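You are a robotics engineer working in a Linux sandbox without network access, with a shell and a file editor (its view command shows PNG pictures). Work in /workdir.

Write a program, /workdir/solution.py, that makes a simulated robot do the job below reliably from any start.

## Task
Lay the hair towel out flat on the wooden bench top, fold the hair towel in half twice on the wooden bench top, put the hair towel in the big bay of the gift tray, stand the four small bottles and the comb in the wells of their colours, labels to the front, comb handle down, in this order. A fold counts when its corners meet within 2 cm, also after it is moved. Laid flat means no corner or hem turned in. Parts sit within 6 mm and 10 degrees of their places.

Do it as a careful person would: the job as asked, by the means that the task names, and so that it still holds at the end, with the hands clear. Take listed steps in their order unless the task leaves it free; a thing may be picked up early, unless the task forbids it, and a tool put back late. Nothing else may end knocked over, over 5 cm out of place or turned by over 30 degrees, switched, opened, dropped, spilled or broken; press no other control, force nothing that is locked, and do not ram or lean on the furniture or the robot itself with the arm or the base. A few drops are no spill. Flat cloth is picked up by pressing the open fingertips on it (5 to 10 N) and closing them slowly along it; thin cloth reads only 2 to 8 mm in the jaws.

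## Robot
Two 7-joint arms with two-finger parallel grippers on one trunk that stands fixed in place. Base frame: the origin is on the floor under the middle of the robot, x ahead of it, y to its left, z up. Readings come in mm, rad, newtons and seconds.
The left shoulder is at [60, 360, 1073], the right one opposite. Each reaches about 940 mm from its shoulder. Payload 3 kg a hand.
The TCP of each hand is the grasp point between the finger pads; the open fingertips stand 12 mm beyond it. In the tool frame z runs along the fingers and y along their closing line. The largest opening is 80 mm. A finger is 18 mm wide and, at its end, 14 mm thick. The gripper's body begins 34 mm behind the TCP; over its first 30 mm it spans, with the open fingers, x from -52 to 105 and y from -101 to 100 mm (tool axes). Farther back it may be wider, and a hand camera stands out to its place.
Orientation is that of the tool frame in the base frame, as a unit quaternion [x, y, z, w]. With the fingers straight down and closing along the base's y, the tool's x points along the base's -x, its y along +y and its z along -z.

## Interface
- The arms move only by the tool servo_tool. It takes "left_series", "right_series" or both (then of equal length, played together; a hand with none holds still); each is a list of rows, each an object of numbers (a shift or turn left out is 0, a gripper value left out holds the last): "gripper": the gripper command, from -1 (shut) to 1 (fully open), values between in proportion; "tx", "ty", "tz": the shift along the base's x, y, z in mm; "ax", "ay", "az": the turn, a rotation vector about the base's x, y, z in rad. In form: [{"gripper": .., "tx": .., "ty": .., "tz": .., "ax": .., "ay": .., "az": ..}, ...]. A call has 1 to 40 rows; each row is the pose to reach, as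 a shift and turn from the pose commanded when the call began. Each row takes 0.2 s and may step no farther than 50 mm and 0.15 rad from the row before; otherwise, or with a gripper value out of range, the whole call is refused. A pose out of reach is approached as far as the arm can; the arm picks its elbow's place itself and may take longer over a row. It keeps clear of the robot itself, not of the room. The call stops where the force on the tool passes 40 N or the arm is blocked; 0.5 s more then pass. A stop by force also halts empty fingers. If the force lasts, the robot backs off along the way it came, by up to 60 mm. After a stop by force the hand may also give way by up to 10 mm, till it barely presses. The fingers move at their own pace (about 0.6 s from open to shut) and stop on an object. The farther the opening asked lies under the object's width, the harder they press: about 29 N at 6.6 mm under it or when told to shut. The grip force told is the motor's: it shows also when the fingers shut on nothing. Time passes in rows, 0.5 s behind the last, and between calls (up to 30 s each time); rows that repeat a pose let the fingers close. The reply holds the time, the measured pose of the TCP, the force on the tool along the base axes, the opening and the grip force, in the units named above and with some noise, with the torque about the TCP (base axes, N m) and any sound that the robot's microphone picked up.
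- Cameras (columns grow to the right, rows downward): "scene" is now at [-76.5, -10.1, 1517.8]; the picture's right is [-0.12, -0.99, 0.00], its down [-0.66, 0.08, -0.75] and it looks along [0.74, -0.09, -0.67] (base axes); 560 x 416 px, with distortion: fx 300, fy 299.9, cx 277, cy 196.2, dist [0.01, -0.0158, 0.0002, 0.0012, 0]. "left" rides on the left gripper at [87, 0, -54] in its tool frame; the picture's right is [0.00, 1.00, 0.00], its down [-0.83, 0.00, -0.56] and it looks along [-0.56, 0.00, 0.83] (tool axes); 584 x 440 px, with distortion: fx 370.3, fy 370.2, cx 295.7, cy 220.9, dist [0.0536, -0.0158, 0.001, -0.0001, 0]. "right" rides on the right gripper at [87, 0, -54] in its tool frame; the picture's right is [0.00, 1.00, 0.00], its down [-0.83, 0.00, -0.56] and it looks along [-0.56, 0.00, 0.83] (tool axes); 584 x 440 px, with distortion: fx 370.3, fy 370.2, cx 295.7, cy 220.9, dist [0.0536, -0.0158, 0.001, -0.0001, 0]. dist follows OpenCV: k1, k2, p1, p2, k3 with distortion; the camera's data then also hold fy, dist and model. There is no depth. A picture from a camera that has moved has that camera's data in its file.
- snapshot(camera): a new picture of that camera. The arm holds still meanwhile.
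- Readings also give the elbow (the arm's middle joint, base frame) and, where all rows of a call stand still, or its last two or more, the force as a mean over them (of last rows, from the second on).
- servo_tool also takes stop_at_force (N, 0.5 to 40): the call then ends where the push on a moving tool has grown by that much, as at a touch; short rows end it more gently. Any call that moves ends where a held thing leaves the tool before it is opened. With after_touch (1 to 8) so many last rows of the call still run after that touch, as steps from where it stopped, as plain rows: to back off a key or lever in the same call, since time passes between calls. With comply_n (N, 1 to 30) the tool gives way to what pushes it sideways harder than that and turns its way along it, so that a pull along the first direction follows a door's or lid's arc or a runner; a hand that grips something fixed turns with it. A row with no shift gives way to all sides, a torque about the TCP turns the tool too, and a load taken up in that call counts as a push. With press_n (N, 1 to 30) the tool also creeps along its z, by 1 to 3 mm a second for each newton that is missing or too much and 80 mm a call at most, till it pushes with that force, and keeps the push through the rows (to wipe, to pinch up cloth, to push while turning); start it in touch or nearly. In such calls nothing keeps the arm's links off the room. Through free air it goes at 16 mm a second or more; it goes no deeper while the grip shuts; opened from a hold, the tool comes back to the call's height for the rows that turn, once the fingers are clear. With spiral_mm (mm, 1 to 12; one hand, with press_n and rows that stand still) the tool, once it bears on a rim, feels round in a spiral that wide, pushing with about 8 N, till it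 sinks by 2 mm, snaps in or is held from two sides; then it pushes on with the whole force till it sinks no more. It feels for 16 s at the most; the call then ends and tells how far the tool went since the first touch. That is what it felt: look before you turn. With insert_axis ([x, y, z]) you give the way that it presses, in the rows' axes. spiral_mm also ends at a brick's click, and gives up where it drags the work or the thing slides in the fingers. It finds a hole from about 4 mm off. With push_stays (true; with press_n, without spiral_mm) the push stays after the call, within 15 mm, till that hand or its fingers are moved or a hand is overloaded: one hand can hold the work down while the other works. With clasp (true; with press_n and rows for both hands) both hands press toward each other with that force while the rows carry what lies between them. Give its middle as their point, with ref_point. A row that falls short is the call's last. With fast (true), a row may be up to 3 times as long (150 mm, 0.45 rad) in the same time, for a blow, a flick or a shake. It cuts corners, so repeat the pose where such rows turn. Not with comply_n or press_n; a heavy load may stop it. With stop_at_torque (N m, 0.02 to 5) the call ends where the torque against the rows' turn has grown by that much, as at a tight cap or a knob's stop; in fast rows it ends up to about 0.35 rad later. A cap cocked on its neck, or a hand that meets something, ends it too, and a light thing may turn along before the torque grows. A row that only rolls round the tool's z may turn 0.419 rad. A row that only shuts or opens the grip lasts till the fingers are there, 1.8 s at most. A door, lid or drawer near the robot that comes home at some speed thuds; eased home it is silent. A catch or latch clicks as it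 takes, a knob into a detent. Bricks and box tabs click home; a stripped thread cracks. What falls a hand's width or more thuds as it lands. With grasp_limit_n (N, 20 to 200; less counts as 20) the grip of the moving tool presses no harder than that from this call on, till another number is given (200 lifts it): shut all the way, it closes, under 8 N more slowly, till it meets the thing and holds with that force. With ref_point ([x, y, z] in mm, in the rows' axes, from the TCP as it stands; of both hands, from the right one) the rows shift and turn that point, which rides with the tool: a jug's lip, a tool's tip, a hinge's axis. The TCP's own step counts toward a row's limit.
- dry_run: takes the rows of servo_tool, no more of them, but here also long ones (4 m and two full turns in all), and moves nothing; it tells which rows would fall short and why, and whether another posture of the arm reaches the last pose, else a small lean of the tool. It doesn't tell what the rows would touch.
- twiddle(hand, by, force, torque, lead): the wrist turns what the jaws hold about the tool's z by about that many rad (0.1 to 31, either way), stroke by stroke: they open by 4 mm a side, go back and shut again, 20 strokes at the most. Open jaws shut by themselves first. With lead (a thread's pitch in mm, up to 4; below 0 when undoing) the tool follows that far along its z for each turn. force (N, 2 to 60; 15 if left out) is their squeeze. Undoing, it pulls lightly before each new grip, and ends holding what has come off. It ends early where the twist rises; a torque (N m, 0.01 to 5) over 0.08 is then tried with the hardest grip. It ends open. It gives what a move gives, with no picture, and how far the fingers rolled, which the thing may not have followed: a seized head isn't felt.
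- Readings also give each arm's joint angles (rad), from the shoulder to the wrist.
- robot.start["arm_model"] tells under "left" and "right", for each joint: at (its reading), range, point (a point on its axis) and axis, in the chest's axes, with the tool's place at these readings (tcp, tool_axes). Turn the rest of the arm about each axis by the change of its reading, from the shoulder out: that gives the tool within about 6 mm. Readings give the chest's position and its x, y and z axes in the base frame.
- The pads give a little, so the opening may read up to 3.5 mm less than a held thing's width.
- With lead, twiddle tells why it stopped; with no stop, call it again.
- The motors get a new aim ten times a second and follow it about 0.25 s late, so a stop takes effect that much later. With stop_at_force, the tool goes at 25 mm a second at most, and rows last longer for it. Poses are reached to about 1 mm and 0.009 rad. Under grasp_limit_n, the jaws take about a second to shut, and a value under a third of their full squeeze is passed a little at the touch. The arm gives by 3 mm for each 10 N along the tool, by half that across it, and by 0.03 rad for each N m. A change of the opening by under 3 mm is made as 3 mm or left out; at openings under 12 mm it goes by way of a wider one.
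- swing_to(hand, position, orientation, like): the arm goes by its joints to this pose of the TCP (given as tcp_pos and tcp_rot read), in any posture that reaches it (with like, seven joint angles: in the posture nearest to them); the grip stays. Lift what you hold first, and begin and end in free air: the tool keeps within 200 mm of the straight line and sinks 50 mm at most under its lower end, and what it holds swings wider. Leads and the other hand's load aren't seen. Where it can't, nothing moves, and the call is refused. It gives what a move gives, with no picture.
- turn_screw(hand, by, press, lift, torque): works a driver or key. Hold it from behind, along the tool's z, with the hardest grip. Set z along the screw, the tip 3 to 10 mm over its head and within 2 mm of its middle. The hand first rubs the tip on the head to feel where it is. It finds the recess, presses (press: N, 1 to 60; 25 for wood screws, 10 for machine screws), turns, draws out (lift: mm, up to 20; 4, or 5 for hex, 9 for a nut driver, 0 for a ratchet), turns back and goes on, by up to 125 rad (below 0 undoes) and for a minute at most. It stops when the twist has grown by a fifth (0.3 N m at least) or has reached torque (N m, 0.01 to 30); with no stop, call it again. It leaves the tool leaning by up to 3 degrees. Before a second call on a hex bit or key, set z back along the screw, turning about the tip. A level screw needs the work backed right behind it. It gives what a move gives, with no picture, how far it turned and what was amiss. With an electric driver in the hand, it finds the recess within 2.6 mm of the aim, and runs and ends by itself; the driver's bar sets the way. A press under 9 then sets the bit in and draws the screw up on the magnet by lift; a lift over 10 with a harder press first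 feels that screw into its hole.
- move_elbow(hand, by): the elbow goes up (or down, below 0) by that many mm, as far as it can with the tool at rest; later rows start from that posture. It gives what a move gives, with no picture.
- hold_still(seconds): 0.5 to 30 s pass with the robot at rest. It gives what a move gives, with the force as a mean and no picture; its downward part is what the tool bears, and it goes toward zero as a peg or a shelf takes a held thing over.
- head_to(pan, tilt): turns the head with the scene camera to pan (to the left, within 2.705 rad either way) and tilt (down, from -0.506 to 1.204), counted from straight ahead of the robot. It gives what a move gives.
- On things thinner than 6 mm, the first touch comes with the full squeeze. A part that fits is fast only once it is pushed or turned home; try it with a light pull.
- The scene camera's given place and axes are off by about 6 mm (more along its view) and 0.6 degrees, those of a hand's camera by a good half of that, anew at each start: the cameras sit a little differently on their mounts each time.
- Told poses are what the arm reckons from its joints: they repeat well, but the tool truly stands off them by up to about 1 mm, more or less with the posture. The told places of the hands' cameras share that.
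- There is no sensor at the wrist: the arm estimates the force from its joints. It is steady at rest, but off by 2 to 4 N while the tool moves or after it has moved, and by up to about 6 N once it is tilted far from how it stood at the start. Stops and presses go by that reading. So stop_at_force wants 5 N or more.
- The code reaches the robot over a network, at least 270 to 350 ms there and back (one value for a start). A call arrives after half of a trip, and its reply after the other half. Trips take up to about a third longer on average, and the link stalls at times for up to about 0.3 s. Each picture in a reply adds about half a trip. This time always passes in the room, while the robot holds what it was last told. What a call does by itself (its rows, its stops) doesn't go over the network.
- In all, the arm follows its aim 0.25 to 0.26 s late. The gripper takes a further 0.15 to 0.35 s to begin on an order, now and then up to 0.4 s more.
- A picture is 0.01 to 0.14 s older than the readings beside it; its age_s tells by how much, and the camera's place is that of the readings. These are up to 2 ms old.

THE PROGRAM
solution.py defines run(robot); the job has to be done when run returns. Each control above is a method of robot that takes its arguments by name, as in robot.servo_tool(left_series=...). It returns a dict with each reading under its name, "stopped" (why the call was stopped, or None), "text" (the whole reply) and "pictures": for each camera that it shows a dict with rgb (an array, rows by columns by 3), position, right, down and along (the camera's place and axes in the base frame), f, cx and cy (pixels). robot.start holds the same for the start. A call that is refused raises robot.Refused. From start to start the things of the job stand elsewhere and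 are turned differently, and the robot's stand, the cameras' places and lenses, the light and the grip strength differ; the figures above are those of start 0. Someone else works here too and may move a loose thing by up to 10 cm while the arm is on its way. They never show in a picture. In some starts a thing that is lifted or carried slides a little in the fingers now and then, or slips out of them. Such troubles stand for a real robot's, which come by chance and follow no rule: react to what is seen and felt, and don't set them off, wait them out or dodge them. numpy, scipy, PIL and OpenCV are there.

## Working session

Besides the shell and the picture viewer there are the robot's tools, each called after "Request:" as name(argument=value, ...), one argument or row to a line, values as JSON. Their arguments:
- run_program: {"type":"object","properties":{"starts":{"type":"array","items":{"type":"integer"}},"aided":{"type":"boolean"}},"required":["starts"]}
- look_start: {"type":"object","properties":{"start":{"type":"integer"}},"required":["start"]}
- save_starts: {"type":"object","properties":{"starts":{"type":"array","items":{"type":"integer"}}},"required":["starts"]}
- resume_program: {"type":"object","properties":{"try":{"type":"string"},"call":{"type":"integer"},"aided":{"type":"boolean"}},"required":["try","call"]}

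Start 0 reads:
t: 0.0
left_tcp_pos: [571.0, 35.6, 1053.7]
left_tcp_rot: [0.0, 1.0, 0.0, 0.0]
left_ft_force: [0.0, 0.0, 0.0]
left_torque: [0.0, 0.0, 0.0]
left_width: 80.1
left_grip_force: 0.0
left_joint angles: [0.478, 0.187, 0.094, 1.873, -0.019, 1.082, 0.578]
left_elbow: [180.1, 289.0, 1367.9]
right_tcp_pos: [230.3, -743.8, 1028.3]
right_tcp_rot: [0.001, 1.0, 0.0, -0.001]
right_ft_force: [0.0, 0.0, 0.0]
right_torque: [0.0, 0.0, 0.0]
right_width: 80.1
right_grip_force: 0.0
right_joint angles: [-1.166, -0.332, 0.014, 2.543, 0.003, 0.932, -1.154]
right_elbow: [51.0, -336.1, 1399.1]
chest position: [-0.1, 0.0, 1073.0]
chest axes: [[1.0, 0.0, 0.0], [0.0, 1.0, 0.0], [0.0, 0.0, 1.0]]
head pan, tilt: [-0.115, 0.728]
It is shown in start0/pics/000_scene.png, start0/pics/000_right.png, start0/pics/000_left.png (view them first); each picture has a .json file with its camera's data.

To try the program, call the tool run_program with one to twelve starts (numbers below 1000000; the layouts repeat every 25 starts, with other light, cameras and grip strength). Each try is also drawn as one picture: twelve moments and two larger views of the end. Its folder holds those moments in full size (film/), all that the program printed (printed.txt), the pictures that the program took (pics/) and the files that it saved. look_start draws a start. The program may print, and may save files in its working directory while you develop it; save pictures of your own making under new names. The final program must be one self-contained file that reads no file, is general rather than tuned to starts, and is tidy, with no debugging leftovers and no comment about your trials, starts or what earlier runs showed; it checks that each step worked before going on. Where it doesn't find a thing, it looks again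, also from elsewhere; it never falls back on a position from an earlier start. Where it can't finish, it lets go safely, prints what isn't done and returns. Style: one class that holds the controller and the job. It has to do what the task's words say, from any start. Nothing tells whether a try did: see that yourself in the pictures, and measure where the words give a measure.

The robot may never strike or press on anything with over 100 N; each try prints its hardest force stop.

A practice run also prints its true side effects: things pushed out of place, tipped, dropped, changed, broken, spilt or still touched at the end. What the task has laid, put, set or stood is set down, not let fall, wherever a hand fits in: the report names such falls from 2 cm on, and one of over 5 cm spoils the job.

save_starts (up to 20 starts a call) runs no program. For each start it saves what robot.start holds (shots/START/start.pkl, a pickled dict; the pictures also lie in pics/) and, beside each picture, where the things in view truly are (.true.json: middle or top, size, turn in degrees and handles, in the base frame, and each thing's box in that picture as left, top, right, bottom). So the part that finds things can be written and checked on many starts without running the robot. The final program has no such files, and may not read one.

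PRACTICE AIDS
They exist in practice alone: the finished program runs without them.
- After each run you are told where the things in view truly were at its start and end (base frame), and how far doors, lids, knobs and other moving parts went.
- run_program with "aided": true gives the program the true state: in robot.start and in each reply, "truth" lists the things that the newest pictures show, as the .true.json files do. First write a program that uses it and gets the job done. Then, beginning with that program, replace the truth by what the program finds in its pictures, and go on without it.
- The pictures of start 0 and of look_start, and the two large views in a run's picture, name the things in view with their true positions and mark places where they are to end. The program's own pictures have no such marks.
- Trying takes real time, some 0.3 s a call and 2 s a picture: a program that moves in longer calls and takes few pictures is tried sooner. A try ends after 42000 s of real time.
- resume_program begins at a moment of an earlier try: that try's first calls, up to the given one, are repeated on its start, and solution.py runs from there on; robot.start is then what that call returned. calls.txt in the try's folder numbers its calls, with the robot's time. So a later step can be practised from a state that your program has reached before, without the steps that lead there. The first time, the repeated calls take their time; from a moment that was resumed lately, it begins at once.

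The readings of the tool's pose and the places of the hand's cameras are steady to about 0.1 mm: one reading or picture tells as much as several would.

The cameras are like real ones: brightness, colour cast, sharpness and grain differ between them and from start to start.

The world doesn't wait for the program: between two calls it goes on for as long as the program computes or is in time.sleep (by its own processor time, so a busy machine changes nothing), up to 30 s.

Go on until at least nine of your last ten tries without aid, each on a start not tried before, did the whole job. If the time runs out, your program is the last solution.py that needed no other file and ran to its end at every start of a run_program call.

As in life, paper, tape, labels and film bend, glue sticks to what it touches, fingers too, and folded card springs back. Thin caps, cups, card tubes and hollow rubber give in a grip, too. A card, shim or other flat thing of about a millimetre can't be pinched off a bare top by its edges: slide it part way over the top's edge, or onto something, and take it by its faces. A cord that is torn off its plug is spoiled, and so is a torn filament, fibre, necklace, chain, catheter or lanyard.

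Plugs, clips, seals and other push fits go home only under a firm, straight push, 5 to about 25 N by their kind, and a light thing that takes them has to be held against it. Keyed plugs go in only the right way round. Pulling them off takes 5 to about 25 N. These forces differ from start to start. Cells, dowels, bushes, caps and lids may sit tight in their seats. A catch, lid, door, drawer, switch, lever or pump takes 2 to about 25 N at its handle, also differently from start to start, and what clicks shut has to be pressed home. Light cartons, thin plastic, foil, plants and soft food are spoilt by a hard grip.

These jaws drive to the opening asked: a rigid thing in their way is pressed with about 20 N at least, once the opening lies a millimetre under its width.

```bash
cd /workdir; ls -laR . | head -50; cat start0/pics/*.json; nproc; free -g; python3 -c "import cv2, scipy, numpy; print(cv2.__version__, scipy.__version__, numpy.__version__)"
```

```text
.:
total 16
drwxr-xr-x  4 agent agent 4096 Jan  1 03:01 .
drwxr-xr-x 22 root  root  4096 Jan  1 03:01 ..
drwxr-xr-x  2 agent agent 4096 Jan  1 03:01 pics
drwxr-xr-x  3 agent agent 4096 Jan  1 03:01 start0

./pics:
total 8
drwxr-xr-x 2 agent agent 4096 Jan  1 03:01 .
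drwxr-xr-x 4 agent agent 4096 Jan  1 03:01 ..

./start0:
total 12
drwxr-xr-x 3 agent agent 4096 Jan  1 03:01 .
drwxr-xr-x 4 agent agent 4096 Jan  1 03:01 ..
drwxr-xr-x 2 agent agent 4096 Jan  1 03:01 pics

./start0/pics:
total 928
drwxr-xr-x 2 agent agent   4096 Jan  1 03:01 .
drwxr-xr-x 3 agent agent   4096 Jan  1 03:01 ..
-rw-r--r-- 1 agent agent    272 Jan  1  1970 000_left.json
-rw-r--r-- 1 agent agent 305604 Jan  1  1970 000_left.png
-rw-r--r-- 1 agent agent    273 Jan  1  1970 000_right.json
-rw-r--r-- 1 agent agent 306800 Jan  1  1970 000_right.png
-rw-r--r-- 1 agent agent    271 Jan  1  1970 000_scene.json
-rw-r--r-- 1 agent agent 312018 Jan  1  1970 000_scene.png
{"position": [484.8, 35.0, 1107.8], "right": [0.0014, 1.0, -0.0005], "down": [0.8272, -0.0009, 0.5619], "along": [0.5619, -0.0012, -0.8272], "f": 370.3, "cx": 295.7, "cy": 220.9, "fy": 370.2, "dist": [0.0536, -0.0158, 0.001, -0.0001, 0], "model": "radial", "age_s": 0.102}{"position": [143.3, -744.0, 1082.5], "right": [0.003, 1.0, -0.0005], "down": [0.8285, -0.0021, 0.5601], "along": [0.5601, -0.0021, -0.8285], "f": 370.3, "cx": 295.7, "cy": 220.9, "fy": 370.2, "dist": [0.0536, -0.0158, 0.001, -0.0001, 0], "model": "radial", "age_s": 0.126}{"position": [-76.5, -10.1, 1517.8], "right": [-0.1153, -0.9933, 0.0], "down": [-0.6613, 0.0767, -0.7462], "along": [0.7412, -0.086, -0.6657], "f": 300.0, "cx": 277.0, "cy": 196.2, "fy": 299.9, "dist": [0.01, -0.0158, 0.0002, 0.0012, 0], "model": "radial", "age_s": 0.11}2
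               total        used        free      shared  buff/cache   available
Mem:               3           0           3           0           0           3
Swap:              0           0           0
4.12.0 1.16.1 2.3.5
```

View /workdir/start0/pics/000_scene.png

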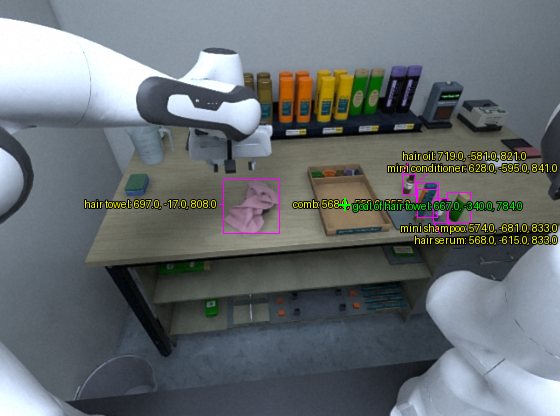

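View /workdir/start0/pics/000_left.png

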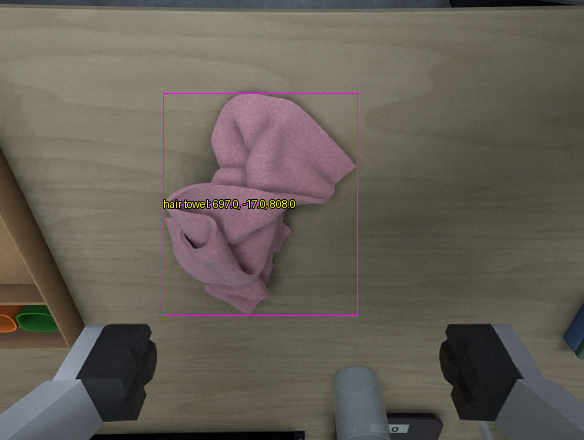

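View /workdir/start0/pics/000_right.png

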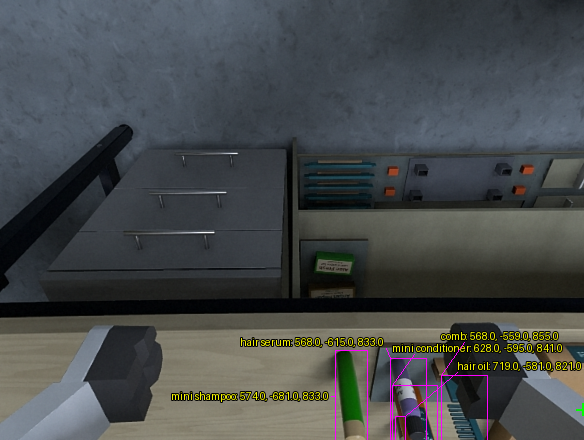

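Request:
save_starts(
  starts=[0,1,2,3,4,5,6,7,8,9,10,11,12,13,14,15,16,17,18,19],
)

```text
shots/0: start.pkl, pics/000_scene.true.json, pics/000_right.true.json, pics/000_left.true.json
shots/1: start.pkl, pics/000_scene.true.json, pics/000_right.true.json, pics/000_left.true.json
shots/2: start.pkl, pics/000_scene.true.json, pics/000_right.true.json, pics/000_left.true.json
shots/3: start.pkl, pics/000_scene.true.json, pics/000_right.true.json, pics/000_left.true.json
shots/4: start.pkl, pics/000_scene.true.json, pics/000_right.true.json, pics/000_left.true.json
shots/5: start.pkl, pics/000_scene.true.json, pics/000_right.true.json, pics/000_left.true.json
shots/6: start.pkl, pics/000_scene.true.json, pics/000_right.true.json, pics/000_left.true.json
shots/7: start.pkl, pics/000_scene.true.json, pics/000_right.true.json, pics/000_left.true.json
shots/8: start.pkl, pics/000_scene.true.json, pics/000_right.true.json, pics/000_left.true.json
shots/9: start.pkl, pics/000_scene.true.json, pics/000_right.true.json, pics/000_left.true.json
shots/10: start.pkl, pics/000_scene.true.json, pics/000_right.true.json, pics/000_left.true.json
shots/11: start.pkl, pics/000_scene.true.json, pics/000_right.true.json, pics/000_left.true.json
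shots/12: start.pkl, pics/000_scene.true.json, pics/000_right.true.json, pics/000_left.true.json
shots/13: start.pkl, pics/000_scene.true.json, pics/000_right.true.json, pics/000_left.true.json
shots/14: start.pkl, pics/000_scene.true.json, pics/000_right.true.json, pics/000_left.true.json
shots/15: start.pkl, pics/000_scene.true.json, pics/000_right.true.json, pics/000_left.true.json
shots/16: start.pkl, pics/000_scene.true.json, pics/000_right.true.json, pics/000_left.true.json
shots/17: start.pkl, pics/000_scene.true.json, pics/000_right.true.json, pics/000_left.true.json
shots/18: start.pkl, pics/000_scene.true.json, pics/000_right.true.json, pics/000_left.true.json
shots/19: start.pkl, pics/000_scene.true.json, pics/000_right.true.json, pics/000_left.true.json
```

Request:
look_start(
  start=1,
)

```text
t: 0.0
left_tcp_pos: [406.3, 57.3, 1111.3]
left_tcp_rot: [0.0, 1.0, 0.0, 0.0]
left_ft_force: [0.0, 0.0, 0.0]
left_torque: [0.0, 0.0, 0.0]
left_width: 79.9
left_grip_force: 0.1
left_joint angles: [0.562, -0.295, 0.143, 2.283, 0.045, 1.152, 0.681]
left_elbow: [42.0, 357.1, 1399.0]
right_tcp_pos: [466.9, -385.9, 1102.2]
right_tcp_rot: [0.0, 1.0, 0.0, 0.0]
right_ft_force: [0.0, 0.0, 0.0]
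right_torque: [0.0, 0.0, 0.0]
right_width: 79.9
right_grip_force: 0.1
right_joint angles: [-0.065, -0.452, 0.002, 2.45, 0.002, 1.145, -0.063]
right_elbow: [-4.0, -356.0, 1392.8]
chest position: [0.0, 0.1, 1072.9]
chest axes: [[1.0, 0.0, 0.0], [0.0, 1.0, 0.0], [0.0, 0.0, 1.0]]
head pan, tilt: [0.005, 0.7]
pictures: runs/002_start1/pics/000_scene.png, runs/002_start1/pics/000_right.png, runs/002_start1/pics/000_left.png
```

Request:
save_starts(
  starts=[20,21,22,23,24,25,26],
)

```text
shots/20: start.pkl, pics/000_scene.true.json, pics/000_right.true.json, pics/000_left.true.json
shots/21: start.pkl, pics/000_scene.true.json, pics/000_right.true.json, pics/000_left.true.json
shots/22: start.pkl, pics/000_scene.true.json, pics/000_right.true.json, pics/000_left.true.json
shots/23: start.pkl, pics/000_scene.true.json, pics/000_right.true.json, pics/000_left.true.json
shots/24: start.pkl, pics/000_scene.true.json, pics/000_right.true.json, pics/000_left.true.json
shots/25: start.pkl, pics/000_scene.true.json, pics/000_right.true.json, pics/000_left.true.json
shots/26: start.pkl, pics/000_scene.true.json, pics/000_right.true.json, pics/000_left.true.json
```

```bash
cd /workdir; ls -R shots/0; cat shots/0/pics/000_scene.true.json; echo; cat shots/1/pics/000_scene.true.json; echo; python3 -c "
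import pickle
d=pickle.load(open('shots/0/start.pkl','rb'))
for k,v in d.items():
    if k=='pictures':
        for c,p in v.items(): print(c,{a:(b if a!='rgb' else b.shape) for a,b in p.items()})
    else: print(k,v)
"
```

```text
shots/0:
pics
start.pkl

shots/0/pics:
000_left.json
000_left.png
000_left.true.json
000_right.json
000_right.png
000_right.true.json
000_scene.json
000_scene.png
000_scene.true.json
{"time_s": 0.0, "things": [{"name": "hair towel", "centre": [697.0, -17.0, 808.0], "corners": [[745.0, -96.0, 787.0], [828.0, -23.0, 794.0], [643.0, 95.0, 783.0], [578.0, -14.0, 783.0]], "top_z": 867.0, "own_corners": [[811.0, -5.0, 783.0], [679.0, -41.0, 783.0], [643.0, 95.0, 783.0], [702.0, -101.0, 783.0]], "lies_open": 0.21, "box": [223, 179, 279, 233]}, {"name": "wooden bench top", "top": [770.0, -250.0, 780.0], "size": [1480.0, 490.0], "yaw": -90.0}, {"name": "big bay of the gift tray", "top": [667.0, -340.0, 784.0], "size": [202.0, 252.0], "yaw": -90.0}, {"name": "mini shampoo", "centre": [574.0, -681.0, 833.0], "size": [37.0, 23.0, 106.0], "yaw": 14.0, "tilt": 0, "foot_top_z": [780.0, 886.0], "box": [447, 192, 470, 222]}, {"name": "mini conditioner", "centre": [628.0, -595.0, 841.0], "size": [37.0, 23.0, 106.0], "yaw": -105.0, "tilt": 0, "foot_top_z": [788.0, 894.0], "box": [416, 182, 438, 209]}, {"name": "hair oil", "centre": [719.0, -581.0, 821.0], "size": [28.0, 28.0, 83.0], "yaw": 129.0, "tilt": 0, "foot_top_z": [780.0, 863.0], "box": [402, 174, 415, 194]}, {"name": "hair serum", "centre": [568.0, -615.0, 833.0], "size": [20.0, 20.0, 91.0], "yaw": -90.0, "tilt": 0, "foot_top_z": [788.0, 879.0], "box": [433, 198, 448, 222]}, {"name": "comb", "centre": [568.0, -559.0, 855.0], "size": [25.0, 6.0, 135.0], "yaw": -90.0, "tilt": 0, "foot_top_z": [788.0, 923.0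], "box": [417, 189, 437, 217]}]}
{"time_s": 0.0, "things": [{"name": "hair towel", "centre": [718.0, 123.0, 809.0], "corners": [[622.0, 58.0, 783.0], [800.0, 85.0, 784.0], [827.0, 197.0, 802.0], [594.0, 165.0, 783.0]], "top_z": 875.0, "own_corners": [[807.0, 200.0, 783.0], [705.0, 99.0, 784.0], [594.0, 165.0, 783.0], [751.0, 54.0, 784.0]], "lies_open": 0.2, "box": [235, 189, 266, 227]}, {"name": "wooden bench top", "top": [770.0, -150.0, 780.0], "size": [1480.0, 490.0], "yaw": -90.0}, {"name": "big bay of the gift tray", "top": [667.0, -240.0, 784.0], "size": [202.0, 252.0], "yaw": -90.0}, {"name": "mini shampoo", "centre": [754.0, -407.0, 833.0], "size": [37.0, 23.0, 106.0], "yaw": 34.0, "tilt": 0, "foot_top_z": [780.0, 886.0], "box": [364, 179, 378, 203]}, {"name": "mini conditioner", "centre": [628.0, -495.0, 841.0], "size": [37.0, 23.0, 106.0], "yaw": -105.0, "tilt": 0, "foot_top_z": [788.0, 894.0], "box": [394, 197, 412, 221]}, {"name": "hair oil", "centre": [564.0, -625.0, 821.0], "size": [28.0, 28.0, 83.0], "yaw": 27.0, "tilt": 0, "foot_top_z": [780.0, 863.0], "box": [433, 216, 449, 234]}, {"name": "hair serum", "centre": [568.0, -515.0, 833.0], "size": [20.0, 20.0, 91.0], "yaw": -90.0, "tilt": 0, "foot_top_z": [788.0, 879.0], "box": [407, 212, 420, 231]}, {"name": "comb", "centre": [568.0, -459.0, 855.0], "size": [25.0, 6.0, 135.0], "yaw": -90.0, "tilt": 0, "foot_top_z": [788.0, 923.0], "box": [393, 204, 409, 227]}, {"name": "kit board", "centre": [600.0, -455.0, 795.0], "size": [170.0, 120.0, 30.0], "yaw": -90.0, "tilt": 0, "foot_top_z": [780.0, 810.0], "box": [365, 214, 419, 237]}, {"name": "gift tray", "centre": [705.0, -240.0, 798.0], "size": [210.0, 335.0, 36.0], "yaw": -90.0, "tilt": 0, "foot_top_z": [780.0, 816.0], "box": [305, 178, 370, 237]}]}
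stopped None
text t: 0.0
left_tcp_pos: [571.0, 35.6, 1053.7]
left_tcp_rot: [0.0, 1.0, 0.0, 0.0]
left_ft_force: [0.0, 0.0, 0.0]
left_torque: [0.0, 0.0, 0.0]
left_width: 80.1
left_grip_force: 0.0
left_joint angles: [0.478, 0.187, 0.094, 1.873, -0.019, 1.082, 0.578]
left_elbow: [180.1, 289.0, 1367.9]
right_tcp_pos: [230.3, -743.8, 1028.3]
right_tcp_rot: [0.001, 1.0, 0.0, -0.001]
right_ft_force: [0.0, 0.0, 0.0]
right_torque: [0.0, 0.0, 0.0]
right_width: 80.1
right_grip_force: 0.0
right_joint angles: [-1.166, -0.332, 0.014, 2.543, 0.003, 0.932, -1.154]
right_elbow: [51.0, -336.1, 1399.1]
chest position: [-0.1, 0.0, 1073.0]
chest axes: [[1.0, 0.0, 0.0], [0.0, 1.0, 0.0], [0.0, 0.0, 1.0]]
head pan, tilt: [-0.115, 0.728]
t 0.0
left_tcp_pos [571.0, 35.6, 1053.7]
left_tcp_rot [0.0, 1.0, 0.0, 0.0]
left_ft_force [0.0, 0.0, 0.0]
left_torque [0.0, 0.0, 0.0]
left_width 80.1
left_grip_force 0.0
left_joint angles [0.478, 0.187, 0.094, 1.873, -0.019, 1.082, 0.578]
left_elbow [180.1, 289.0, 1367.9]
right_tcp_pos [230.3, -743.8, 1028.3]
right_tcp_rot [0.001, 1.0, 0.0, -0.001]
right_ft_force [0.0, 0.0, 0.0]
right_torque [0.0, 0.0, 0.0]
right_width 80.1
right_grip_force 0.0
right_joint angles [-1.166, -0.332, 0.014, 2.543, 0.003, 0.932, -1.154]
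right_elbow [51.0, -336.1, 1399.1]
chest position [-0.1, 0.0, 1073.0]
chest axes [[1.0, 0.0, 0.0], [0.0, 1.0, 0.0], [0.0, 0.0, 1.0]]
head pan, tilt [-0.115, 0.728]
scene {'position': array([ -76.5,  -10.1, 1517.8]), 'right': array([-0.1153, -0.9933,  0.    ]), 'down': array([-0.6613,  0.0767, -0.7462]), 'along': array([ 0.7412, -0.086 , -0.6657]), 'f': 300.0, 'cx': 277.0, 'cy': 196.2, 'fy': 299.9, 'dist': array([ 0.01  , -0.0158,  0.0002,  0.0012,  0.    ]), 'model': 'radial', 'age_s': 0.11, 'rgb': (416, 560, 3)}
right {'position': array([ 143.3, -744. , 1082.5]), 'right': array([ 3.e-03,  1.e+00, -5.e-04]), 'down': array([ 0.8285, -0.0021,  0.5601]), 'along': array([ 0.5601, -0.0021, -0.8285]), 'f': 370.3, 'cx': 295.7, 'cy': 220.9, 'fy': 370.2, 'dist': array([ 0.0536, -0.0158,  0.001 , -0.0001,  0.    ]), 'model': 'radial', 'age_s': 0.126, 'rgb': (440, 584, 3)}
left {'position': array([ 484.8,   35. , 1107.8]), 'right': array([ 1.4e-03,  1.0e+00, -5.0e-04]), 'down': array([ 0.8272, -0.0009,  0.5619]), 'along': array([ 0.5619, -0.0012, -0.8272]), 'f': 370.3, 'cx': 295.7, 'cy': 220.9, 'fy': 370.2, 'dist': array([ 0.0536, -0.0158,  0.001 , -0.0001,  0.    ]), 'model': 'radial', 'age_s': 0.102, 'rgb': (440, 584, 3)}
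arm_model {'left': {'at': [0.47735, 0.18745, 0.09407, 1.87274, -0.0199, 1.08245, 0.57858], 'range': [[-2.86234, 2.86234], [-1.72788, 1.72788], [-2.86234, 2.86234], [0.10472, 3.03687], [-2.86234, 2.86234], [-0.57596, 3.12414], [-3.64774, 2.07694]], 'point': [[60.0, 360.0, 0.0], [60.0, 360.0, 0.0], [112.3, 332.9, 310.5], [180.4, 289.0, 295.2], [497.5, 83.6, 187.8], [497.5, 83.6, 187.8], [571.2, 35.5, 80.7]], 'axis': [[0.0, 0.0, -1.0], [0.4594, 0.8882, 0.0], [-0.1656, 0.0856, -0.9825], [0.5393, 0.8419, -0.0175], [-0.7391, 0.4832, 0.4693], [0.5473, 0.837, 0.0001], [0.0001, -0.0001, 1.0]], 'slides': [False, False, False, False, False, False, False], 'tcp': [571.2, 35.5, -19.3], 'tool_axes': [[-1.0, 0.0005, 0.0001], [0.0005, 1.0, 0.0001], [-0.0001, 0.0001, -1.0]]}, 'right': {'at': [-1.16658, -0.33249, 0.01379, 2.54329, 0.00279, 0.93166, -1.15331], 'range': [[-2.86234, 2.86234], [-1.72788, 1.72788], [-2.86234, 2.86234], [0.10472, 3.03687], [-2.86234, 2.86234], [-0.57596, 3.12414], [-3.64774, 2.07694]], 'point': [[60.0, -360.0, 0.0], [60.0, -360.0, 0.0], [19.4, -265.2, 298.7], [51.2, -336.4, 325.6], [195.3, -663.3, 162.5], [195.3, -663.3, 162.5], [230.5, -743.8, 55.4]], 'axis': [[0.0, 0.0, 1.0], [0.9194, 0.3933, 0.0], [-0.1284, 0.3001, 0.9452], [0.9142, 0.4053, -0.0045], [0.3226, -0.7343, -0.5972], [0.9149, 0.4037, -0.0022], [-0.0024, 0.0, -1.0]], 'slides': [False, False, False, False, False, False, False], 'tcp': [230.3, -743.8, -44.6], 'tool_axes': [[-1.0, 0.0019, 0.0024], [0.0019, 1.0, 0.0], [-0.0024, 0.0, -1.0]]}}
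```

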